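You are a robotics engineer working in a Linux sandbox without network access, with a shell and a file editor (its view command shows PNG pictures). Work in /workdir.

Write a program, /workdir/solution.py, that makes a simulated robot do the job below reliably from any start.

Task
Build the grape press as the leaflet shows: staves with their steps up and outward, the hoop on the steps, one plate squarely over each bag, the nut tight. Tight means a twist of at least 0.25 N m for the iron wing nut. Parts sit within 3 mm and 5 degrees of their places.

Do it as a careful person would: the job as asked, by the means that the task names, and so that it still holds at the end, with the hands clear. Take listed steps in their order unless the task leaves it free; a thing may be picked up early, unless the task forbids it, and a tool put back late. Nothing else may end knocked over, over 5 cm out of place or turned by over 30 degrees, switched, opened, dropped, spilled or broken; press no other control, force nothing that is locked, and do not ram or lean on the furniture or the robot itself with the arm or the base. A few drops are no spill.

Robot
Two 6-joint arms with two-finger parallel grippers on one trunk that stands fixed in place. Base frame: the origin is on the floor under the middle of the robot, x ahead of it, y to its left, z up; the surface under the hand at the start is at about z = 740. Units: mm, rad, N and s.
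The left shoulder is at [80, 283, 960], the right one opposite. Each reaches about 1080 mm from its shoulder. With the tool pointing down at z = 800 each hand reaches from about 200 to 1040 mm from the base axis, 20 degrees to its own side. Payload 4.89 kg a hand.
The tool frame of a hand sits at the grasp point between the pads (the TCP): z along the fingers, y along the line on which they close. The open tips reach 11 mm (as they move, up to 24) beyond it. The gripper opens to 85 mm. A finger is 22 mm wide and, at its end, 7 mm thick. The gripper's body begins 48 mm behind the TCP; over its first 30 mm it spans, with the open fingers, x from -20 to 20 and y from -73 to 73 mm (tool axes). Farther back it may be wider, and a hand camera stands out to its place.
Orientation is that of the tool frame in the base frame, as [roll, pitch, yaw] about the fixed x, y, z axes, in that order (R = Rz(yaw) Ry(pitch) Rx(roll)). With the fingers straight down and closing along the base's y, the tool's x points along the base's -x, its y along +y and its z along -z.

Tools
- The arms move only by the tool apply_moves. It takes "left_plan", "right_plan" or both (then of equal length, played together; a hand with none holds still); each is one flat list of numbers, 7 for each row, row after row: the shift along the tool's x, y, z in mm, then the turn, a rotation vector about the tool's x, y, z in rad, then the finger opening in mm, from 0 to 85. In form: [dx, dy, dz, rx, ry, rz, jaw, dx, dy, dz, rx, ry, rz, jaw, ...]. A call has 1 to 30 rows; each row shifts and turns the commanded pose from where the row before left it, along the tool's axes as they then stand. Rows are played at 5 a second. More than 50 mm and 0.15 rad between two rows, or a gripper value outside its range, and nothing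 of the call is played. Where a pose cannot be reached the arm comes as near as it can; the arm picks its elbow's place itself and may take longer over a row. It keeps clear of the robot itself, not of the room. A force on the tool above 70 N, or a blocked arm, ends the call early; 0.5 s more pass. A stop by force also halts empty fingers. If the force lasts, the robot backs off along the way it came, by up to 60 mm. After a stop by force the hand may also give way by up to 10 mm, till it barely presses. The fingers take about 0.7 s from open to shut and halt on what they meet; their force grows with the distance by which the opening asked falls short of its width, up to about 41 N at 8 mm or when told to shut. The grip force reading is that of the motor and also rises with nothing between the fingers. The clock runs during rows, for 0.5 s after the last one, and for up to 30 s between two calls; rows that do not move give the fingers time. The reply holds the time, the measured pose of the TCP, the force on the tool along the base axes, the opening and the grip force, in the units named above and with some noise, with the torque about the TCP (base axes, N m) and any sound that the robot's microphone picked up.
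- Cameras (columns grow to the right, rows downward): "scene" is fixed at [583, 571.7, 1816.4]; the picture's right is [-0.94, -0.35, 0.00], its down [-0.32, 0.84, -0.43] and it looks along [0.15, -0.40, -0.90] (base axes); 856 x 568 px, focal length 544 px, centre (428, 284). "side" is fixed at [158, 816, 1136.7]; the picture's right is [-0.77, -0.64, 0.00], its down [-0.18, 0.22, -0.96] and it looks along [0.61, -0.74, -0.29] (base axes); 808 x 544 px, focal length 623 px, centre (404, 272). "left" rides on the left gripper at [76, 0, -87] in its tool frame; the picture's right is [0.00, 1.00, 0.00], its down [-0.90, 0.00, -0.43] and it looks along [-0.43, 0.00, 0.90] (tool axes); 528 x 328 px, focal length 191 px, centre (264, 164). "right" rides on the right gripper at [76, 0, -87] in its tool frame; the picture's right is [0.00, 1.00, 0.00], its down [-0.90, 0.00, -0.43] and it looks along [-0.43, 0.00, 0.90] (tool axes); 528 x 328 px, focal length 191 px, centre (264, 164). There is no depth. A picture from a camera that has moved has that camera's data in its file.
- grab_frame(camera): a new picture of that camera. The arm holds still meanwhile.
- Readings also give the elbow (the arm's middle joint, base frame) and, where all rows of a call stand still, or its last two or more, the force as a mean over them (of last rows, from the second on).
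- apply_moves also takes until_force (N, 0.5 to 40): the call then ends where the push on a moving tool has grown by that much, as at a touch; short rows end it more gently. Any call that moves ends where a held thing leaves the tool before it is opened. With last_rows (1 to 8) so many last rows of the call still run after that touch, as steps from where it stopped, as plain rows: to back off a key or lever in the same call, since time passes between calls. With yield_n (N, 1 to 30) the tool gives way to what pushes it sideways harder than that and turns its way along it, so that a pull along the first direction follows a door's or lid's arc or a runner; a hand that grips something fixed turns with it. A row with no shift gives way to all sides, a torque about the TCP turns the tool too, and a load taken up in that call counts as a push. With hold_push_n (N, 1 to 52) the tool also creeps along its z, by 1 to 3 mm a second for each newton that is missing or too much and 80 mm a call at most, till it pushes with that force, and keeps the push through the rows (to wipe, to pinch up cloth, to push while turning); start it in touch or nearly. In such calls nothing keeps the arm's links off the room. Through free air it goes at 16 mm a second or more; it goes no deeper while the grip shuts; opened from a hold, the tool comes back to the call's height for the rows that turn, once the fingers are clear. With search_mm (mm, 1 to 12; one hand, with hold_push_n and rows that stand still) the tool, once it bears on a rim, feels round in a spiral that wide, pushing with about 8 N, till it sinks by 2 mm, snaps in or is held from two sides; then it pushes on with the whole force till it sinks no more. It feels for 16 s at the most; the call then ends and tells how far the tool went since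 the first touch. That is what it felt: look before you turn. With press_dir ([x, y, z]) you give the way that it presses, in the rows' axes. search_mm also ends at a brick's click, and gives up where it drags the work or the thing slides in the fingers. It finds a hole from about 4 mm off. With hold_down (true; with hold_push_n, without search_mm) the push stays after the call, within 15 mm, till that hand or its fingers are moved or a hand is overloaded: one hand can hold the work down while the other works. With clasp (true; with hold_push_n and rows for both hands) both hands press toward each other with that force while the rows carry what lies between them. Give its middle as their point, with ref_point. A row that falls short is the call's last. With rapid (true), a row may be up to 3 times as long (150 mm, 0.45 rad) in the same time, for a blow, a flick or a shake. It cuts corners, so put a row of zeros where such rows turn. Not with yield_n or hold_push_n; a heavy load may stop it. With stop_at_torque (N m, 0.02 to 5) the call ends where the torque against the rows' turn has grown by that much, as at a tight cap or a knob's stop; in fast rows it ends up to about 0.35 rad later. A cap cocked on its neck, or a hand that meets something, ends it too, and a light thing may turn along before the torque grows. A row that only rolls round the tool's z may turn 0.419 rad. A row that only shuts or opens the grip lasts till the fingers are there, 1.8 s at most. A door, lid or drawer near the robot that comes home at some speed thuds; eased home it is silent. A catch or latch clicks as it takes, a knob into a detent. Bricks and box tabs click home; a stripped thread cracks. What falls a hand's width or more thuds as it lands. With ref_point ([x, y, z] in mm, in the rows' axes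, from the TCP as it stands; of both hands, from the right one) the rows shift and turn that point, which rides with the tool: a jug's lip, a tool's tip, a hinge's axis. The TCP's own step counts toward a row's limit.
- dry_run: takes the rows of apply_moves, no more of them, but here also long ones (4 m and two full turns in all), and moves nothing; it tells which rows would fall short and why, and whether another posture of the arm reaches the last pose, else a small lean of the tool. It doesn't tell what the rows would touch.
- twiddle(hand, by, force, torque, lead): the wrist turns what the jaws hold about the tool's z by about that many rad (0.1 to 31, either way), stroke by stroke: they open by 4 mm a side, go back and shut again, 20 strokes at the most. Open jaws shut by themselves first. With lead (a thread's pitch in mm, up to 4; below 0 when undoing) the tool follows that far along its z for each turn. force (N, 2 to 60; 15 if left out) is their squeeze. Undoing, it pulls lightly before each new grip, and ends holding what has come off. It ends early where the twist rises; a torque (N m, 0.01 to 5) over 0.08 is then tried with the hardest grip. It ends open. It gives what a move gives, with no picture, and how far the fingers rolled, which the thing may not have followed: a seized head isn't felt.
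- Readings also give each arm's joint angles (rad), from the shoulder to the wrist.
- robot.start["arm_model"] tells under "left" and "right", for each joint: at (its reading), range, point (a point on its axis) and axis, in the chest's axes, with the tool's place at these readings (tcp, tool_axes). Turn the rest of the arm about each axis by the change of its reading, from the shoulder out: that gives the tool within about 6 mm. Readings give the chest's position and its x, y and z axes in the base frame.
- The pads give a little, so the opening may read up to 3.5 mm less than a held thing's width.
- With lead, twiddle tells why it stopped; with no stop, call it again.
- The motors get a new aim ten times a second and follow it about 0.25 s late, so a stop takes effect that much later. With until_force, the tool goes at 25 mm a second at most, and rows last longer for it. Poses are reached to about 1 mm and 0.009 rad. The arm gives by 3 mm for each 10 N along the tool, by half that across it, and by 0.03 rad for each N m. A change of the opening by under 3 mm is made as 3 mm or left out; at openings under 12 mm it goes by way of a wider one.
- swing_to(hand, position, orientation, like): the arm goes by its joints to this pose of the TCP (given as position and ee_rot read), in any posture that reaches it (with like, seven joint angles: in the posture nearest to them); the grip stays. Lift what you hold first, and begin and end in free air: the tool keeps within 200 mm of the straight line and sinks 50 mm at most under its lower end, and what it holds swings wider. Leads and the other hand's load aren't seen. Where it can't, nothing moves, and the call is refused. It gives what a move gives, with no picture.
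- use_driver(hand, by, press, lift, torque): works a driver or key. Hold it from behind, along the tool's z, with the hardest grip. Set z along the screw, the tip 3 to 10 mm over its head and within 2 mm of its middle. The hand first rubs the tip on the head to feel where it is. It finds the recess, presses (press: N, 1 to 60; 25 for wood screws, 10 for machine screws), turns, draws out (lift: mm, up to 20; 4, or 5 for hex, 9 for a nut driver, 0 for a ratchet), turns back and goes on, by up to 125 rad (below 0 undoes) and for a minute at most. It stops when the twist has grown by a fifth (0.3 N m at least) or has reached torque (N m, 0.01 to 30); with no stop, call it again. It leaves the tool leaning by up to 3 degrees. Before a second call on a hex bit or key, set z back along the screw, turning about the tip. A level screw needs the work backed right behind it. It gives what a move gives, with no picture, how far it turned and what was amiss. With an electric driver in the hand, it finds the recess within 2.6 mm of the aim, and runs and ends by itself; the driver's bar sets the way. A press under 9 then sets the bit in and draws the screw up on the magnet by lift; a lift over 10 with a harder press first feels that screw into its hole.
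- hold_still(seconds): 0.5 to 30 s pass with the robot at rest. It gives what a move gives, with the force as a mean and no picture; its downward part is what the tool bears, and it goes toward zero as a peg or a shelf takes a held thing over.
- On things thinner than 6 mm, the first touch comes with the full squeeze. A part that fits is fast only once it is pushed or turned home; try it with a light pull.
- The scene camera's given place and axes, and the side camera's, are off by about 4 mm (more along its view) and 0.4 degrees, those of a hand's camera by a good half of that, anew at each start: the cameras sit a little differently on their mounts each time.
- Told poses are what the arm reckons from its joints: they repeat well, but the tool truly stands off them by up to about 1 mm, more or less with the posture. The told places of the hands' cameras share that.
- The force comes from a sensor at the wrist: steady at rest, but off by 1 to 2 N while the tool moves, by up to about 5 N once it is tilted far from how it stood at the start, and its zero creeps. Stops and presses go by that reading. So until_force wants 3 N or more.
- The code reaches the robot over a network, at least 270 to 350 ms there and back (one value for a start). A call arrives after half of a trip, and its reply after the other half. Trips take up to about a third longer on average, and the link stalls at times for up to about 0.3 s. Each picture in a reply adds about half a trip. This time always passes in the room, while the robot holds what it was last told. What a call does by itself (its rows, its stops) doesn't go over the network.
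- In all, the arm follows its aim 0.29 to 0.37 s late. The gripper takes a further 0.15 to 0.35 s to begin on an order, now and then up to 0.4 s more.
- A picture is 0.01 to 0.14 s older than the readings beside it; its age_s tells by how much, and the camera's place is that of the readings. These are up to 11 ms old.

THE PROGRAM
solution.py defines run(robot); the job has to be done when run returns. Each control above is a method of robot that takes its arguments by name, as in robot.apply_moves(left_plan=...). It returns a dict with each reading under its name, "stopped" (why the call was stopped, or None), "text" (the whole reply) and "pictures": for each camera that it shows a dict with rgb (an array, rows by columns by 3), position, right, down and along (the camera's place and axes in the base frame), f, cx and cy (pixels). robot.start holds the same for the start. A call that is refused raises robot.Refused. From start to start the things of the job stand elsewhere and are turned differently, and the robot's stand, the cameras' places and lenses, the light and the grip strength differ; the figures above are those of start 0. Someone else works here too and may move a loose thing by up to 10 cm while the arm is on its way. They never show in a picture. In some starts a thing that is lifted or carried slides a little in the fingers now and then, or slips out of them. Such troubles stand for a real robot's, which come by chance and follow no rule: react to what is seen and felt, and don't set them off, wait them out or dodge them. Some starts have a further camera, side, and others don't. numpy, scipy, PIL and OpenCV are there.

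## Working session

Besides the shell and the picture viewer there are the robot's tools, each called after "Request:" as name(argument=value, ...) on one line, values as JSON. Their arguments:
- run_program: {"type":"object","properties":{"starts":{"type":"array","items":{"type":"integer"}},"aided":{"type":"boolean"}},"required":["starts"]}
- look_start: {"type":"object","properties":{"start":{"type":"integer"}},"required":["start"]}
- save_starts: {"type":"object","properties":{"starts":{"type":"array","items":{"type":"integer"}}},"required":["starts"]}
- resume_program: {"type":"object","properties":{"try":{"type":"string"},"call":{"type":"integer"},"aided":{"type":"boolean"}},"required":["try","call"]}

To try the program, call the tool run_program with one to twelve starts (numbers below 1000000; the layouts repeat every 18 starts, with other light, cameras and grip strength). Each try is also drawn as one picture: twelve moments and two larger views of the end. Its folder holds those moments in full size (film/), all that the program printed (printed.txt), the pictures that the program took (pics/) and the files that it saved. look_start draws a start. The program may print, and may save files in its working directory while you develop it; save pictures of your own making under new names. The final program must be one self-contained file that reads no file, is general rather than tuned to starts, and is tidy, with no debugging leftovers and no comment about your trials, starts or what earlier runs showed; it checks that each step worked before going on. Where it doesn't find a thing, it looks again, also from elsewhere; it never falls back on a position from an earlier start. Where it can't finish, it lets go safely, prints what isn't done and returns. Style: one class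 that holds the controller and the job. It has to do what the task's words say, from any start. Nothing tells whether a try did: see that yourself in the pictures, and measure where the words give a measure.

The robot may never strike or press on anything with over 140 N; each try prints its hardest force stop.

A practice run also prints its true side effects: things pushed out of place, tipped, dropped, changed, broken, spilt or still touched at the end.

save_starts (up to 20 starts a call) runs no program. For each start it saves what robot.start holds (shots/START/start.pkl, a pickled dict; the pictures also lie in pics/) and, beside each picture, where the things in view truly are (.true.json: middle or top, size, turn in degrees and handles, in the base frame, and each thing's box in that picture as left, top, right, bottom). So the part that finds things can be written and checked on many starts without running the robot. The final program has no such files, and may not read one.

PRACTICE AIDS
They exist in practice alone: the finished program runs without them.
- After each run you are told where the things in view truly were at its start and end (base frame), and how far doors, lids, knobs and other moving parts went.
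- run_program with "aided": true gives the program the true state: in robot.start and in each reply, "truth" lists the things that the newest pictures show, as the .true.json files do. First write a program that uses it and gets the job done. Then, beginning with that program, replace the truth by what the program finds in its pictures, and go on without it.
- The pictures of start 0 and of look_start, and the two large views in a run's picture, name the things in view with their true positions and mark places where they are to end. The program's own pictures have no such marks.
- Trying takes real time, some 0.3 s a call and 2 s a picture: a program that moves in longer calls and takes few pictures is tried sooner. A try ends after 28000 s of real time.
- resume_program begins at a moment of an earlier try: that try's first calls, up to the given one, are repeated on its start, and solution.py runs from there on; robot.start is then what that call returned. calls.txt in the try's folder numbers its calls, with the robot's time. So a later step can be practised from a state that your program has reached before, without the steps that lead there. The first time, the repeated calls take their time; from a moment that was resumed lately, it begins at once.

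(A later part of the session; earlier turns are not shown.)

```bash
cd /workdir && sed -n 1,330p src/e_job.py
```

```text
# ---------------------------------------------------------------- the job

# Where a hand looks from: ahead of the press, to its own side, over the table, and its yaw.
SURVEY_POSES = ((-60, 430, 370, 0), (-10, 190, 370, 0), (-60, 0, 235, 1.0), (-60, 0, 235, -1.7),
                (-60, 0, 235, -2.95), (-60, 0, 150, -0.3))
SWEEP_POSES = ((-100, 400, 270, 0), (60, 430, 300, 0), (60, 200, 300, 0), (-100, 180, 270, 0))


class Trouble(Exception):
    """A step did not go as planned."""


class PressBuilder:
    """Drives the two arms and builds the press."""

    def __init__(self, robot):
        self.robot, self.reading = robot, dict(robot.start)
        self.aim = {hand: self.tool(hand) for hand in HANDS}
        self.jaw = dict.fromkeys(HANDS, 85)
        self.camera_error, self.press_for, self.table = {}, {}, None
        self.mount = {hand: inv(self.tool(hand)) @ make_view(robot.start["pictures"][hand]).told
                      for hand in HANDS}
        self.things, self.press = [], None
        self.move, self.load = None, None

    # ------------------------------------------------------------ moving

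    def tool(self, hand):
        turn = Rotation.from_euler("xyz", self.reading[hand + "_ee_rot"])
        return frame(self.reading[hand + "_position"], turn.as_rotvec())

    def play(self, hand, poses, **options):
        """Moves through the poses, a row each; tells why it stopped early, if it did."""
        for first in range(0, len(poses), 30):
            rows = []
            for pose in poses[first:first + 30]:
                step = inv(self.aim[hand]) @ pose
                rows += [*step[:3, 3], *turn_of(step), self.jaw[hand]]
                self.aim[hand] = pose
            plan = {hand + "_plan": [float(value) for value in rows]}
            self.reading.update(self.robot.apply_moves(**plan, **options))
            stopped = self.reading["stopped"]
            if stopped or "hold_push_n" in options:
                self.resume(hand)
            if self.load:
                self.check_load(stopped)
            if stopped:
                return stopped
        return None

    def check_load(self, stopped):
        load = self.load
        load.thing.pose = self.tool(load.hand) @ load.offset
        width = self.reading[load.hand + "_gripper_width"]
        if width < 1 or "left the tool" in (stopped or ""):
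            self.load = None
            raise Trouble(f"the {load.thing.kind} slipped out of the fingers")
        if abs(width - load.held_width) > 2.5:
            load.held_width = width
            raise Trouble(f"the {load.thing.kind} shifted in the fingers")

    def resume(self, hand):
        """Brings the tracked aim, which rows only shift, in line with where the hand rests."""
        off = inv(self.aim[hand]) @ self.tool(hand)
        shift, turn = off[:3, 3], turn_of(off)
        self.aim[hand] = self.aim[hand] @ frame(shift * (1 if norm(shift) > 1.2 else 0.5),
                                                turn * (1 if norm(turn) > 0.014 else 0.2))

    def line(self, hand, goal, speed=20.0, **options):
        """Moves straight to the goal, by at most speed mm a row."""
        start = self.aim[hand]
        distance, angle = gap(start, goal)
        count = int(max(distance / speed, angle / 0.1) * 1.4) + 1
        shares = np.arange(1, count + 1) / count
        shares -= 0.06 * np.sin(2 * PI * shares)
        return self.play(hand, [blend(start, goal, share) for share in shares] + [goal], **options)

    def set_jaw(self, hand, opening):
        self.jaw[hand] = opening
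        self.play(hand, [self.aim[hand]])
        return self.reading[hand + "_gripper_width"]

    def others(self, *left_out):
        return [thing for thing in self.things if all(thing is not other for other in left_out)]

    def travel(self, hand, goal):
        """Goes to the goal on a clear way, with what the hand holds."""
        load = self.load if self.load and self.load.hand == hand else None
        cloud = gripper(load.width if load else self.jaw[hand]).cloud
        if load:
            cloud = np.vstack([cloud, apply(load.offset @ frame((0, 0, -SAG)),
                                            thinned(load.thing.shape.cloud, 4))])

        def risk(tools):
            if not load:
                return np.zeros(1)
            middles = (tools @ load.offset)[:, :3] @ (*load.thing.shape.middle, 1)
            beyond = (middles[:, :2] @ self.table[:, :2].T + self.table[:, 2]).max(axis=1)
            return 2 * ramp(beyond, -20, 20) + ramp(middles[:, 2] - TABLE, 100, 400)

        layers = relief(self.others(load.thing) if load else self.things)
        legs = route(hand, self.aim[hand], goal, layers, cloud, risk)
        if legs is None:
            raise Trouble("there is no clear way for the arm")
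        for leg in legs:
            poses = paced(hand, leg, 36 if load else 45)
            stopped = self.play(hand, poses + poses[-1:] * (leg is legs[-1]))
            if stopped:
                raise Trouble(f"the arm was stopped: {stopped}")
        self.resume(hand)

    def park(self, hand):
        rest = pointing_down((430, 480 * SIDE[hand], TABLE + 370))
        if gap(self.aim[hand], rest)[0] > 5:
            self.travel(hand, rest)

    # ------------------------------------------------------------ looking

    def view_of(self, camera, picture):
        """A picture with its camera's true place, and with the robot masked out."""
        view = make_view(picture)
        view.camera = camera
        for hand in HANDS:
            solids = gripper(int(np.clip(self.reading[hand + "_gripper_width"], 0, 85))).solids
            tool = self.tool(hand)
            if hand == camera:
                view.tool, view.told = tool, tool @ self.mount[hand]
                view.pose = view.told @ self.camera_error.get(hand, np.eye(4))
                mask_out(view, view.free, [apply(tool, solid) for solid in solids[:12]],
                         2 if hand in self.camera_error else 5)
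            else:
                balls = postures(hand, joints_for(hand, [tool])[0])[1][0]
                mask_out(view, view.free, [apply(tool, solid) for solid in solids]
                         + [ball + 68 * BALL for ball in balls], 3)
        return view

    def look(self, camera):
        return self.view_of(camera, self.robot.grab_frame(camera=camera)["pictures"][camera])

    def look_from(self, hand, pose):
        self.park(HANDS[hand == "left"])
        self.travel(hand, pose)
        return self.look(hand)

    def sweep(self, turn):
        """Views of the whole table by both hands, which are turned by that angle."""
        layers, views = relief(self.things), []
        for hand in HANDS:
            side, self.jaw[hand] = SIDE[hand], 85
            poses = [pointing_down(self.press.pose[:3, 3] + (ahead, aside * side, height), turn * side)
                     for ahead, aside, height, _ in SWEEP_POSES]
            views += [self.look_from(hand, pose) for pose, margin
                      in zip(poses, tool_room(hand, np.array(poses), layers, gripper(85).cloud))
                      if margin >= 20]
        self.park("right")
        return views + [self.look("scene")]

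    def look_round(self, spot, turn):
        """Views of a spot from up to four sides, by the hand that sees it best."""
        layers, plans = relief(self.things), []
        around = spot + 30 * BALL[BALL[:, 2] > -0.3]
        for hand in HANDS:
            merit, poses = 0.1 * (SIDE[hand] * spot[1] > 0), []
            for side in circle(4) + turn:
                leans, aways, offs = box((0.35, 0.1, -0.15, 0.6), (160, 220), (0, -0.5, 0.5)).T
                tools = np.array([pointing_down(spot, side + off) @ frame(turn=(0, lean, 0))
                                  @ frame((36, 0, -away)) for lean, away, off in zip(leans, aways, offs)])
                merits = 0.5 - np.abs(leans - 0.3) / 2 - aways / 600 - np.abs(offs) / 5
                fine = np.flatnonzero((tool_room(hand, tools, layers, gripper(85).cloud) >= 32)
                                      & (tools[:, 2, 3] > spot[2] + 120))
                for index in fine:
                    eye = (tools[index] @ self.mount[hand])[:3, 3]
                    merits[index] += in_sight(eye, around, self.things).mean()
                if len(fine):
                    merit += merits[fine].max()
                    poses.append(tools[fine[merits[fine].argmax()]])
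            poses.sort(key=lambda pose: joints_for(hand, [pose])[0][0, 5])
            plans.append((merit, hand, poses))
        _, hand, poses = max(plans, key=lambda plan: plan[0])
        self.jaw[hand] = 85
        return [self.look_from(hand, pose) for pose in poses]

    def missing(self, kind):
        return PARTS[kind].count - sum(thing.kind == kind for thing in self.things)

    def bounds(self):
        middle = self.press.pose[:2, 3]
        return middle - (230, 640), middle + (520, 640)

    def find(self, kind, views):
        """Adds the missing things of a kind that the views show."""
        part, found = PARTS[kind], []
        rest = [unexplained(view, self.things) for view in views]
        for score, pose in search(rest, model(kind), np.eye(4), part.cuts, *self.bounds(), part.yaws,
                                  part.count + 2):
            hand = "left" if pose[1, 3] > self.press.pose[1, 3] else "right"
            near = [view for view in views if view.camera == hand]
            for turn in (0, PI) if kind == "rack" and score > 0.5 else (0,):
                group = [make_thing(kind, pose @ yawed(turn))]
                for slot in range(6) if kind == "rack" and score > 0.5 else ():
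                    group.append(make_thing(
                        "stave", group[0].pose @ frame(((slot - 2.5) * RACK_PITCH, 0, RACK_FLOOR))))
                    group[-1].rack = group[0]
                play = (8, 8, 0, 0, 0, 0.15 * (len(part.yaws) > 1))
                found.append((score + fit_pose(near, group, self.things, play).share, group))
        print("find", kind, [round(m, 2) for m, _ in sorted(found, key=lambda item: -item[0])])  #D
        for merit, group in sorted(found, key=lambda item: -item[0]):
            if merit > part.merit and self.missing(kind) and all(
                    gap(group[0].pose, thing.pose)[0] > 30 for thing in self.things):
                self.things += group

    def survey(self):
        """Finds the press, calibrates both hand cameras on it, and finds all other things."""
        views = [self.view_of(*item) for item in self.robot.start["pictures"].items()]
        _, pose = search(views, model("rim"), np.eye(4), [57], (450, -350), (1050, 350), [0])[0]
        middle = pose[:3, 3]
        fixed = [make_thing("press", pose), make_thing("spindle", pose)]
        clutter = make_thing("clutter", pose)
        self.press, self.things = fixed[0], fixed + [clutter]
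        views = [view for view in views if view.camera not in HANDS]
        for hand in HANDS:
            side = SIDE[hand]
            poses = [pointing_down(middle + (ahead, aside * side, height), yaw * side)
                     for ahead, aside, height, yaw in SURVEY_POSES]
            own = [self.look_from(hand, pose) for pose in poses]
            pose = search(own, model("rim"), np.eye(4), [57], middle[:2] - 150,
                          middle[:2] + 150, [0])[0][1]
            for thing in fixed:
                thing.pose = pose
            self.camera_error[hand] = calibrate(own, fixed)
            self.press_for[hand] = self.press.pose
            print("calibrated", hand, round(fit_pose(own, fixed, [], [0] * 6, reaches=[1.5]).share, 2), self.press.pose[:2, 3], yaw_of(self.press.pose))  #D
            views += own
        self.park("right")
        views.append(self.look("scene"))
        for turn in (0.5, -0.5, None):
            self.things = self.others(clutter)
            for kind in filter(self.missing, (kind for kind in PARTS if PARTS[kind].count)):
                self.find(kind, views)
            if turn is None or not any(self.missing(kind) > 0 for kind in PARTS):
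                break
            self.things.append(clutter)
            views = self.sweep(turn)
        feet = np.vstack([apply(thing.pose, thing.shape.cloud)[:, :2] for thing in self.things])
        self.table = ConvexHull(feet).equations

    def confirm(self, view, thing):
        """Corrects a resting thing's pose from a close view; tells whether it is there."""
        group, views, play = [thing], [view], (3, 3, 0, 0, 0, 0.06 * (thing.kind != "block"))
        if thing.rack:
            group = [thing.rack] + [other for other in self.things if other.rack is thing.rack]
        if tilt_of(thing.pose) > 0.01:
            views, play = thing.views + views, (2, 2, 2, 0.04, 0.04, 0.04)
        before = [member.pose for member in group]
        tries = [(np.eye(4), play, FINE, 0.03), (np.eye(4), play, WIDE, 0)]
        tries += [(frame(3.5 * yawed(angle)[:3, 0]), play, FINE, 0) for angle in circle(4)]
        best_fit(views, group, self.others(*group), tries)
        fit = fit_pose([view], [thing], self.others(thing), [0] * 6, reaches=[1.5])
        print("confirm", thing.kind, round(fit.share, 2), round(fit.merit, 2), round(fit.seen), np.round(gap(before[0], group[0].pose), 3))  #D
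        if fit.share < 0.45:
            for member, pose in zip(group, before):
                member.pose = pose
        return fit.share >= 0.45

    def identify(self, thing, views, guesses):
        """Fits the thing from each guess of (score, pose); keeps the best and tells its share."""
        play = (4, 4, 4, 0.1, 0.1, 0.1)
        tries = [(pose @ inv(thing.pose), play, NEAR, score / 3) for score, pose in guesses]
        fit = best_fit(views, [thing], self.others(thing), tries)
        for f, (score, _) in sorted(zip(fit.fits, guesses), key=lambda f: -f[0].merit)[:6]: print("   guess", np.round([score, f.share, f.merit, f.seen], 2), apply(f.poses[0], thing.shape.middle).round(1), f.poses[0][:3, 2], f.poses[0][:3, 0])  #D
        if thing.kind in ("bag", "hoop") and thing.pose[2, 2] < 0:
            middle = frame(thing.shape.middle * (0, 0, 1))
            thing.pose = thing.pose @ middle @ frame(turn=(PI, 0, 0)) @ inv(middle)
        if tilt_of(thing.pose) < 0.05:
            level = frame(middle_of(thing)) @ yawed(yaw_of(thing.pose)) @ frame(-thing.shape.middle)
            thing.pose = grounded(thing.shape, level) if level[2, 3] < TABLE + 3 else level
        return fit.share

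    def locate(self, thing, goals):
        """Finds a thing again, however it lies: round where it was, else all over the table."""
        spot, known, thing.rack = middle_of(thing), [thing.pose] + goals[:1], None
        for turn in (0.0, 0.8, 0.4, 1.2, 0.0):
            thing.pose = frame(spot * (1, 1, 0))
            spot[2] = min(relief(self.things)[2][map_cells(spot)] + 10, TABLE + 130)
            views = self.look_round(spot, turn)
            low, high = (*(spot[:2] - 180), TABLE), (*(spot[:2] + 180), TABLE + 220)
            guesses = hunt(views, thing.shape, self.others(thing), low, high, 2.5)
            share = self.identify(thing, views, guesses + [(0.5, pose) for pose in known])
            print("locate", thing.kind, round(share, 2), middle_of(thing), thing.pose[:3, 2], thing.pose[:3, 0], "spot", spot)  #D
            if share > 0.5 and norm((middle_of(thing) - spot)[:2]) < 110:
                thing.views = views
                return
            spot, known = middle_of(thing), [thing.pose]
            if share < 0.4:
                thing.pose = frame(spot * (1, 1, 0))
                views, (low, high) = self.sweep(turn - 0.5), self.bounds()
                self.identify(thing, views, hunt(views, thing.shape, self.others(thing),
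                                                 (*low, TABLE), (*high, TABLE + 130), 4.0))
                spot, known = middle_of(thing), [thing.pose]
        raise Trouble(f"the {thing.kind} is nowhere to be seen")

    # ------------------------------------------------------------ picking and placing

    def free_spots(self, thing, layers):
        """Places on the table with room for the thing, those near it and the press first."""
        middle, reach = self.press.pose[:3, 3], norm(np.ptp(thing.shape.cloud, axis=0)[:2]) / 2
        spots = middle + box(range(-200, 301, 20), range(-560, 561, 20), [0])
        disc = lathe([(radius, 32) for radius in np.linspace(0, max(reach, 30), 6)], circle(16))
        inside = (spots[:, :2] @ self.table[:, :2].T + self.table[:, 2]).max(axis=1) < -reach - 25
        spots = spots[inside & (room(layers, spots[:, None] + disc) >= 32)]
        spots = spots[np.argsort(norm(spots - middle, axis=1) + norm(spots - (450, 0, TABLE), axis=1)
                                 + 2 * norm(spots - middle_of(thing), axis=1))]
        chosen = []
        for spot in spots:
            if all(norm(spot - other) > 70 for other in chosen):
                chosen.append(spot)
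        return chosen[:12]

    def relay(self, thing, families, goals, layers, rise=LIFT):
        """A move to a spot on the table from which the thing's place is easier to reach, or None.

        The thing is set upright or, where no grip turns it that far, let go at a tilt.
        """
        best, spots = None, self.free_spots(thing, layers)
        for tilt in (0, 0.5, 1.0):
            if best or tilt > max(tilt_of(thing.pose) - 0.7, 0):
                break
            for count, spot in enumerate(spots):
```

```bash
cd /workdir && sed -n 331,600p src/e_job.py; cat dev/hook.py dev/snap.py dev/x_drop.py dev/base.py dev/sum.sh
```

```text
                if best and best.cost < 50 and count >= 3:
                    break
                for yaw, axis in itertools.product(circle(12), circle(4 if tilt else 1)):
                    rest = frame(spot, (0, 0, yaw)) @ frame(turn=tilt * yawed(axis)[:3, 0])
                    rest = grounded(thing.shape, rest @ frame(-thing.shape.middle))
                    first = transfer(families, thing.pose, [rest], rise, layers)
                    if first and not tilt and (not best or first.cost < best.cost):
                        second = transfer(takings(grips(thing.kind), rest, layers), rest, goals,
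                                          PARTS[thing.kind].hover, layers)
                        first.cost += second.cost if second else 50
                    if first and (not best or first.cost < best.cost):
                        best = first
        return best

    def choose(self, loose, goals):
        """The next move that brings one of the loose parts to the goals, or nearer."""
        loose, moves = sorted(loose, key=lambda thing: gap(thing.pose, goals[0])[0]), []
        for thing in loose:
            if len(moves) < 3 and tilt_of(thing.pose) < 0.2:
                layers = relief(self.others(thing))
                move = transfer(takings(grips(thing.kind), thing.pose, layers), thing.pose, goals,
                                PARTS[thing.kind].hover, layers)
                if move:
                    move.thing, move.final = thing, True
                    moves.append(move)
        for thing in () if moves else loose:
            layers = relief(self.others(thing))
            families = takings(grips(thing.kind) + spare_grips(thing.kind), thing.pose, layers)
            move = families and self.relay(thing, families, goals, layers)
            if move:
                move.thing = thing
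                return move
        if not moves:
            raise Trouble("no grip takes a part to its place")
        return min(moves, key=lambda move: move.cost)

    def pick(self, move):
        hand, thing, back = move.hand, move.thing, frame((0, 0, -BACK_OFF))
        self.jaw[hand] = min(move.opening + SPARE, 85)
        if not self.confirm(self.look_from(hand, thing.pose @ move.grip @ back), thing):
            raise Trouble(f"the {thing.kind} is not where it was")
        tool = thing.pose @ move.grip
        self.line(hand, tool @ back @ frame((0, 0, 8)))
        self.move = move
        if self.line(hand, tool, until_force=8):
            raise Trouble(f"the fingers met something on the way to the {thing.kind}")
        move.held_width = self.set_jaw(hand, 0)
        if not max(move.width - 5, 1) < move.held_width < move.width + 3:
            raise Trouble(f"the fingers did not close on the {thing.kind}")
        move.offset = inv(self.tool(hand)) @ thing.pose
        move.offset[1, 3] = inv(move.grip)[1, 3]
        self.load, thing.rack, thing.views = move, None, []
        self.line(hand, lifted(self.aim[hand], LIFT), 10)

    def inspect_load(self, view):
        """Corrects how the held thing sits between the pads; tells whether it was made out."""
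        load = self.load
        thing = load.thing
        thing.pose = taken = view.tool @ load.offset
        pads = view.tool @ frame((0, 0, finger_tip(load.width) - 8))
        firm, slack = (0.4, 0.03, 0.6, 0.0005, 0.01, 0.002), (3, 0.2, 3, 0.02, 0.08, 0.04)
        tries = [(frame((0, 0, -drop)), firm, FINE, 0.04 * (drop == 0)) for drop in range(0, 18, 3)]
        # The camera looks along a held stave, and tells little of it.
        trust, turns = (0.6, ()) if thing.kind == "stave" else (1, (0, -0.15, 0.15))
        tries += [(about(pads, turn=(0, turn, 0)), slack, WIDE, -0.06) for turn in turns]
        fit = best_fit([view], [thing], self.others(thing), tries, pads)
        d = inv(pads) @ thing.pose @ inv(load.offset) @ inv(view.tool) @ pads  #D
        print("inspect", thing.kind, round(fit.share, 2), round(fit.seen), d[:3, 3], np.degrees(turn_of(d)), " ".join(f"{q.merit*100:.0f}" for q in fit.fits))  #D
        if fit.share > 0.4:
            load.offset = inv(view.tool) @ blend(taken, thing.pose, trust)
        return fit.share > 0.4

    def press_shift(self, view):
        """How far the press is seen to stand from where it is known to be."""
        group = [make_thing(thing.kind, self.press_for[view.camera]) for thing in self.things[:2]]
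        fit_pose([view], group, self.things[2:], (0.15, 0.15, 0, 0, 0, 0), reaches=(2.5, 1.5))
        return group[0].pose @ inv(self.press.pose)

    def seat(self):
        """Carries the held part over its place in the press and lowers it into it."""
        load = self.load
        hand, kind = load.hand, load.thing.kind
        self.travel(hand, lifted(load.goal, load.rise) @ inv(load.offset))
        for _ in range(2):
            view = self.look(hand)
            if not self.inspect_load(view):
                raise Trouble(f"the {kind} has slid in the fingers")
            goal = self.press_shift(view) @ load.goal
            tool = goal @ inv(load.offset)
            self.line(hand, lifted(tool, load.rise - 2))
            miss = frame((goal - self.tool(hand) @ load.offset)[:3, 3] * (0.7, 0.7, 0))
            self.play(hand, [miss @ self.aim[hand]])
            self.line(hand, miss @ lifted(tool, -10), until_force=13 if kind == "stave" else 8)
            height = (self.tool(hand) - tool)[2, 3]
            print("seat height", round(height, 2), "end", (inv(goal) @ self.tool(hand) @ load.offset)[:3, 3])  #D
            if height < 5:
                load.thing.pose = goal
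                return
            self.line(hand, lifted(tool, load.rise))
        raise Trouble(f"the {kind} does not go into its place")

    def set_down(self):
        """Carries the held thing over its spot on the table and lowers it till it stands."""
        load = self.load
        tool = load.goal @ inv(load.offset)
        self.travel(load.hand, lifted(tool, load.rise))
        self.line(load.hand, lifted(tool, -10), until_force=5)
        load.thing.pose = load.goal

    def release(self):
        """Opens the hand that is at a thing, and takes it clear."""
        move, self.move, self.load = self.move, None, None
        hand, layers = move.hand, relief(self.others(move.thing))
        self.set_jaw(hand, max(move.opening, self.jaw[hand]))
        ways = [self.aim[hand] @ frame((0, 0, -BACK_OFF)), lifted(self.aim[hand], BACK_OFF),
                self.aim[hand] @ frame((0, 0, -BACK_OFF / 2))]
        margins = tool_room(hand, np.array(ways), layers, gripper(self.jaw[hand]).cloud)
        self.line(hand, ways[np.minimum(margins, 2).argmax()])

    def unload(self, goals):
        """Frees the hand after a step went wrong; what it still holds goes onto the table."""
        load = self.load
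        if load:
            layers = relief(self.others(load.thing))
            held = Record(hand=load.hand, width=load.width, opening=load.opening,
                          poses=np.array([inv(load.offset)]), costs=np.zeros(1))
            way = self.relay(load.thing, [held], goals, layers, 2 * LIFT)
            if not way:
                raise Trouble(f"there is no place to put the {load.thing.kind} down")
            load.goal, load.rise = way.goal, way.rise
            self.set_down()
        self.release()

    def install(self, kind, goals):
        """Brings a part of the kind to one of the goals, and sees that it sits there."""
        loose = [thing for thing in self.things if thing.kind == kind and not thing.done]
        thing, sure = None, True
        for _ in range(10):
            try:
                if self.move:
                    self.unload(goals)
                if not sure:
                    self.locate(thing, goals)
                    loose, sure = [thing], True
                    if self.sits(thing, goals, 2.2):
                        return thing
                move = self.choose(loose, goals)
                print("MOVE", kind, move.hand, move.thing.pose[:3, 3], move.goal[:3, 3], "w", move.width, "grip", move.grip[:3, 3], move.grip[:3, 2], "cam", move.grip[:3, 0], "cost", round(move.cost, 2), move.final)  #D
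                thing, loose, sure = move.thing, [move.thing], False
                self.pick(move)
                if move.final:
                    self.seat()
                else:
                    self.set_down()
                self.release()
                if self.confirm(self.look(move.hand), thing):
                    if self.sits(thing, goals, 1.6):
                        return thing
                    sure = not move.final
            except Trouble as trouble:
                print(f"Trying again, as {trouble}.")
        raise Trouble(f"a {kind} is not in its place")

    def sits(self, thing, goals, tolerance):
        """Tells whether a part is in its place, and notes it."""
        for goal in goals:
            distance, angle = off_place(thing, goal)
            if distance < 20: print("off place", round(distance, 2), round(np.degrees(angle), 1))  #D
            if distance < tolerance and angle < 0.028 * tolerance:
                thing.done = True
                if thing.kind == "stave":
                    thing.pose = goal
                break
        return thing.done

    # ------------------------------------------------------------ the nut

    def screw(self, hand, angle, step, **options):
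        """Turns the hand by the angle, by at most step a row, and follows the thread."""
        parts = np.linspace(0, angle, int(angle / step) + 2)[1:]
        self.play(hand, [self.aim[hand] @ frame((0, 0, PITCH * part / (2 * PI)), (0, 0, part))
                         for part in parts], **options)

    def stroke(self, hand, nut, tool):
        """Grips the nut and turns it by up to half a turn; tells the twist that it reached."""
        def spin():
            return joints_for(hand, [self.aim[hand]])[0][0, 5]

        def twist():
            return self.reading[hand + "_wrist_torque"][2] - at_rest

        self.line(hand, lifted(tool, 30))
        self.move = Record(hand=hand, thing=nut, opening=42)
        if self.line(hand, tool, until_force=6):
            raise Trouble("the fingers met something on the way to the nut")
        at_rest = self.reading[hand + "_wrist_torque"][2]
        if not 27 < self.set_jaw(hand, 0) < 35:
            raise Trouble("the fingers did not close on the nut")
        offset, height = inv(self.tool(hand)) @ nut.pose, nut.pose[2, 3] - TABLE
        if height > NUT_LOOSE - 1.5:
            self.line(hand, lifted(tool, -1.5))
        end = max(spin() - PI, -SPIN_LIMIT)
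        step, limit = (0.4, 0.3) if height > NUT_TIGHT + 2.5 else (0.11, 0.15)
        self.screw(hand, spin() - end, step, stop_at_torque=limit)
        print("twist", round(twist(), 2), "spin", round(spin(), 2))  #D
        while spin() > end + 0.02 and twist() < TWIST:
            self.screw(hand, min(0.07, spin() - end), 0.04)
            print("twist", round(twist(), 2), "spin", round(spin(), 2))  #D
        turned = self.tool(hand) @ offset
        nut.pose = frame((*nut.pose[:2, 3], turned[2, 3]), (0, 0, yaw_of(turned)))
        return twist()

    def tighten(self, nut):
        """Turns the nut down the spindle till it is tight on the block."""
        grip = pointing_down((0, 0, 7 + finger_tip(32)), PI / 2)
        over = pointing_down(self.press.pose[:3, 3] + (0, 0, NUT_LOOSE + 80))
        hand = max(HANDS, key=lambda hand: joints_for(hand, [over])[0][0, 2])
        nut.pose = frame((*self.press_for[hand][:2, 3], nut.pose[2, 3]), (0, 0, yaw_of(nut.pose)))

        def wound_back():
            tools = [nut.pose @ yawed(turn) @ grip for turn in (0, PI)]
            joints, fine = joints_for(hand, tools)
            return tools[np.where(fine, joints[:, 5], -PI).argmax()]

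        twist = 0.0
        for _ in range(26):
            self.jaw[hand] = 42
            view = self.look_from(hand, lifted(wound_back(), 38))
            tries = [(about(nut.pose, turn=(0, 0, turn)), (0, 0, 2, 0, 0, 0.2), NEAR, 0)
                     for turn in circle(20)[:10]]
            fit = best_fit([view], [nut], self.others(nut), tries, nut.pose)
            print("nut", round(fit.share, 2), round(nut.pose[2, 3] - TABLE, 2), round(np.degrees(yaw_of(nut.pose))))  #D
            if twist >= TWIST and nut.pose[2, 3] < TABLE + NUT_TIGHT + 2:
                return
            try:
                if gap(self.aim[hand], wound_back())[1] > 0.3:
                    self.travel(hand, lifted(wound_back(), 38))
                twist = self.stroke(hand, nut, wound_back())
            except Trouble as trouble:
                print(f"Trying again, as {trouble}.")
            if self.move:
                self.release()
        raise Trouble("the nut is not tight")

    # ------------------------------------------------------------ the whole job

    def build(self):
        self.survey()
        for kind in ORDER:
            for goals in places(kind):
                part = self.install(kind, [self.press.pose @ goal for goal in goals])
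        self.tighten(part)
        for hand in HANDS:
            self.park(hand)


def run(robot):
    PressBuilder(robot).build()

# ---- dev hook
import pickle as _pk, time as _time, traceback as _tb
np.set_printoptions(precision=2,suppress=True,linewidth=200)
class _Spy:
    def __init__(s,r):
        s.r=r;s.start=r.start;s.Refused=r.Refused;s.n=0;s.log=[];s.owner=None;s.t0=_time.time()
        s.keep('start',{},r.start)
    def keep(s,name,kw,o):
        d={k:v for k,v in o.items() if k!='pictures'}
        d['pictures']={c:{k:v for k,v in p.items() if k!='rgb'} for c,p in o.get('pictures',{}).items()}
        s.log.append((name,kw,d))
    def __getattr__(s,name):
        f=getattr(s.r,name)
        def g(**kw):
            s.n+=1
            try: o=f(**kw)
            except s.Refused as e:
                print(f'#{s.n} REFUSED {name} {e}');s.log.append((name,kw,str(e)));raise
            s.keep(name,kw,o)
            if name!='grab_frame' and name!='dry_run':
                h='left' if 'left_plan' in kw or kw.get('hand')=='left' else 'right'
                n=len(kw.get(h+'_plan',[]))//7;opt={k:v for k,v in kw.items() if 'plan' not in k}
                extra=[l for l in o['text'].splitlines() if (l.split(':')[0] not in s.start or l.startswith('sound')) and 'joints allow' not in l]
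                print(f"#{s.n} t{o['t']:.0f} {h[0]} n{n}",np.array(o[h+'_position']).round(1),'F',o[h+'_force'],'w',o[h+'_gripper_width'],o[h+'_grasp_force'],opt or '',o['stopped'] or '',' | '.join(extra)[:260])
            else: print(f'#{s.n} {name}',kw.get('camera',''))
            return o
        return g
_install=PressBuilder.install
def _snap_install(self,kind,goals):
    n=self.robot.n;open(f'state_{n:04d}.pkl','wb').write(snapshot(self));print('==== STEP',kind,'after call',n)
    return _install(self,kind,goals)
PressBuilder.install=_snap_install
_look=PressBuilder.look
def _snap_look(self,camera):
    if self.table is not None: open(f'look_{self.robot.n+1:04d}.pkl','wb').write(snapshot(self))
    return _look(self,camera)
PressBuilder.look=_snap_look
_run=run
def run(robot):
    spy=_Spy(robot)
    try: (globals().get('dev_run') or _run)(spy)
    except Exception: _tb.print_exc(file=__import__('sys').stdout)
    finally:
        _pk.dump(spy.log,open('log.pkl','wb'))
        print('real time',round(_time.time()-spy.t0),'cpu',round(_time.process_time()))
        print(' '*2500)

import pickle as _pk, io as _io
KINDS_=('press','spindle','stave','rack','bag','hoop','plate','block','nut','leaflet','jug')
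def snapshot(b):
    ids={id(model(k)):k for k in KINDS_}
    class P(_pk.Pickler):
        def persistent_id(s,o): return ids.get(id(o))
    f=_io.BytesIO();d={k:v for k,v in vars(b).items() if k!='robot' and not callable(v)}
    d['reading']={k:v for k,v in d['reading'].items() if k!='pictures'}
    P(f).dump(d);return f.getvalue()
def restore(b,data):
    class U(_pk.Unpickler):
        def persistent_load(s,k): return model(k)
    vars(b).update(U(_io.BytesIO(data)).load())

# ---- injected slips, for practising the recovery
DROP=dict(bag=0.5,stave=0.3,hoop=0.5,plate=0.5,block=0.5,nut=0.5)
def dev_run(robot):
    b=PressBuilder(robot);rng=np.random.default_rng(int(abs(robot.start['left_position'][0])*10+_time.time())%100000)
    st=dict(left=None);pick,play,seat=b.pick,b.play,b.seat
    def my_seat():
        if rng.random()<DROP[b.load.thing.kind] and getattr(b.load.thing,'drops',0)<1:
            st['left']=rng.uniform(0.05,1.0);st['rows']=None
            # count the rows of the carry
            rows=[];b.play=lambda h,p,**o:rows.extend(p);aim=dict(b.aim);res=b.resume;b.resume=lambda h:None
            b.travel(b.load.hand,lifted(b.load.goal,b.load.rise)@inv(b.load.offset));b.play=play;b.resume=res;b.aim=aim
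            k=max(1,int(len(rows)*st['left']));h=b.load.hand;b.load.thing.drops=1
            play(h,rows[:k-1]);load,b.load=b.load,None;b.jaw[h]=min(load.width+8,85);play(h,rows[k-1:k]*1);b.jaw[h]=0;play(h,[b.aim[h]])
            load.thing.pose=b.tool(h)@load.offset
            print('The dev drop',load.thing.kind,f'{k}/{len(rows)} at',(middle_of(load.thing)-b.press.pose[:3,3]).round())
            raise Trouble('dev drop')
        return seat()
    b.seat=my_seat
    b.build()
    if globals().get('TEST_NUT'): test_nut(b)
def test_nut(b):
    nut=[t for t in b.things if t.kind=='nut'][0];grip=pointing_down((0,0,7+finger_tip(32)),PI/2)
    over=pointing_down(b.press.pose[:3,3]+(0,0,250));h=max(HANDS,key=lambda h:joints_for(h,[over])[0][0,2])
    tool=min([nut.pose@yawed(a)@grip for a in (0,PI)],key=lambda t:abs(joints_for(h,[t])[0][0,5]))
    b.jaw[h]=42;b.travel(h,lifted(tool,38));b.line(h,tool,until_force=6);z=b.reading[h+'_wrist_torque'][2];b.set_jaw(h,0);o=[]
    for i in range(8): b.play(h,[b.aim[h]@yawed(0.012)]);o.append(round(b.reading[h+'_wrist_torque'][2]-z,2))
    print('The nut test forward',o)
    b.set_jaw(h,42);b.line(h,lifted(b.aim[h],50));b.park(h)
TEST_NUT=1
import pickle,sys,time,json,glob,os
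exec(''.join(open(f).read() for f in sorted(glob.glob('/workdir/src/*.py'))))
np.set_printoptions(precision=2,suppress=True,linewidth=200)
sys.path.insert(0,'/workdir/dev')
from eng import sheet
from geo import load
def tool_of(d,h): return frame(d[h+'_position'],Rotation.from_euler('xyz',d[h+'_ee_rot']).as_rotvec())
def start(s): return pickle.load(open(f'/workdir/shots/{s}/start.pkl','rb'))
def overlay(v,things,scale=3,crop=None,rot=True,others=()):
    im=cv2.resize(np.clip(v.image,0,255).astype(np.uint8),None,fx=scale,fy=scale,interpolation=cv2.INTER_CUBIC);allp=[]
    for t in things:
        m=match_edges(v,t,[o for o in list(things)+list(others) if o is not t],1.5)
        if not m: continue
        px=project(v,apply(t.pose,m.points));allp.append(px)
        for q,h,o in zip(px,m.hit,m.outline):
            cv2.circle(im,tuple(int(round(x*16)) for x in (q+.5)*scale-.5),14,((0,255,0) if o else (0,255,255)) if h else (255,0,255) if o else (255,255,0),-1,cv2.LINE_AA,4)
    if crop is True and allp:
        a=np.vstack(allp);crop=[*np.maximum(a.min(0)-12,0),*(a.max(0)+12)]
    if crop and crop is not True: im=im[int(crop[1]*scale):int(crop[3]*scale),int(crop[0]*scale):int(crop[2]*scale)]
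    return im[::-1,::-1] if rot else im
class LazyPic(dict):
    def __missing__(s,k):
        if k!='rgb': raise KeyError(k)
        return cv2.imread(s['file'])[...,::-1].copy()
def load_log(run):
    L=pickle.load(open(f'/workdir/runs/{run}/log.pkl','rb'))
    files={}
    for f in sorted(glob.glob(f'/workdir/runs/{run}/pics/*.png'),key=lambda f:int(os.path.basename(f).split('_')[0])):
        files.setdefault(os.path.basename(f)[:-4].split('_')[1],[]).append((f,np.array(json.load(open(f[:-3]+'json'))['position'])))
    for name,kw,d in L:
        if isinstance(d,str): continue
        for c,p in d['pictures'].items():
            k=[i for i,(f,pos) in enumerate(files[c]) if np.abs(pos-p['position']).max()<0.06]
            if k: d['pictures'][c]=LazyPic(p,file=files[c].pop(k[0])[0])
    return L
class Replay:
    class Refused(Exception): pass
    def __init__(s,run,at=0):
        s.L=load_log(run);s.start=s.L[0][2];s.n=at
    def __getattr__(s,name):
        def g(**kw):
            s.n+=1
            assert s.L[s.n][0]==name,(s.n,s.L[s.n][0],name)
            return s.L[s.n][2]
        return g
def views_of(run,b=None):
    r=Replay(run);b=b or PressBuilder(r);vs=[]
    for n,(name,kw,d) in enumerate(r.L):
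        if isinstance(d,str): continue
        b.reading.update(d)
        for c,p in d['pictures'].items():
            v=b.view_of(c,p);v.n=n;v.rgb=p['rgb'];vs.append(v)
    return b,vs
def truth(s):
    return json.load(open(glob.glob(f'/workdir/shots/{s%18}/pics/*scene.true.json')[0]))
def world(run):
    f=f'/workdir/dev/cache_{run}.pkl'
    r=Replay(run);b=PressBuilder(r)
    if os.path.exists(f): restore(b,pickle.load(open(f,'rb')));return b
    pics=[(n,kw['camera']) for n,(name,kw,d) in enumerate(r.L) if name=='grab_frame']
    def look(c):
        n,cc=pics.pop(0);assert cc==c;b.reading.update(r.L[n-1][2]);return b.view_of(c,r.L[n][2]['pictures'][c])
    b.travel=lambda *a:None;b.look=look;b.survey();del b.travel,b.look
    pickle.dump(snapshot(b),open(f,'wb'));return b
exec(open('/workdir/dev/snap.py').read())
_L={}
def at_look(run,n):
    "controller state just before look call n, and that view"
    if run not in _L: _L.clear();_L[run]=Replay(run)
    r=_L[run];b=PressBuilder.__new__(PressBuilder);restore(b,open(f'/workdir/runs/{run}/look_{n:04d}.pkl','rb').read())
    name,kw,d=r.L[n];assert name=='grab_frame';c=kw['camera'];v=b.view_of(c,d['pictures'][c]);v.rgb=d['pictures'][c]['rgb'];return b,v
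def locate_case(run,n):
    "state and the views of the locate whose last look is the last one up to call n"
    fs=[int(f[-8:-4]) for f in sorted(glob.glob(f'/workdir/runs/{run}/look_*.pkl'))];fs=[k for k in fs if k<=n][-4:]
    vs=[]
    for k in fs:
        b,v=at_look(run,k)
        if any(t.pose[2,3]<100 for t in b.things): vs.append(v)
    t=[t for t in b.things if t.pose[2,3]<100][0]
    return b,t,vs
def show(vs,things,at,others=(),size=55,sc=3.6):
    ims=[]
    for v in vs:
        c=project(v,np.array([at],float))[0];c=np.clip(c,size,np.array([528,328])-size)
        ims.append(overlay(v,things,sc,(c[0]-size,c[1]-size,c[0]+size,c[1]+size),rot=False,others=others))
    return ims
#!/bin/bash
# short account of the tries of a batch
for d in /workdir/runs/$1*; do echo "== $(basename $d): $(grep -c '^MOVE' $d/printed.txt) moves, $(grep -o '^#[0-9]* t[0-9]*' $d/printed.txt | tail -1), $(grep '^real time' $d/printed.txt)"
awk '/^#[0-9]/{n=$1} /^Trying|^locate|Trouble|Error|^Not|^The /{print "   " n, substr($0,1,170)}' $d/printed.txt | head -${2:-14}; grep '^twist' $d/printed.txt | tail -1 | cut -c1-12 | tr '\n' ' '; grep '^nut' $d/printed.txt | tail -1; done
```

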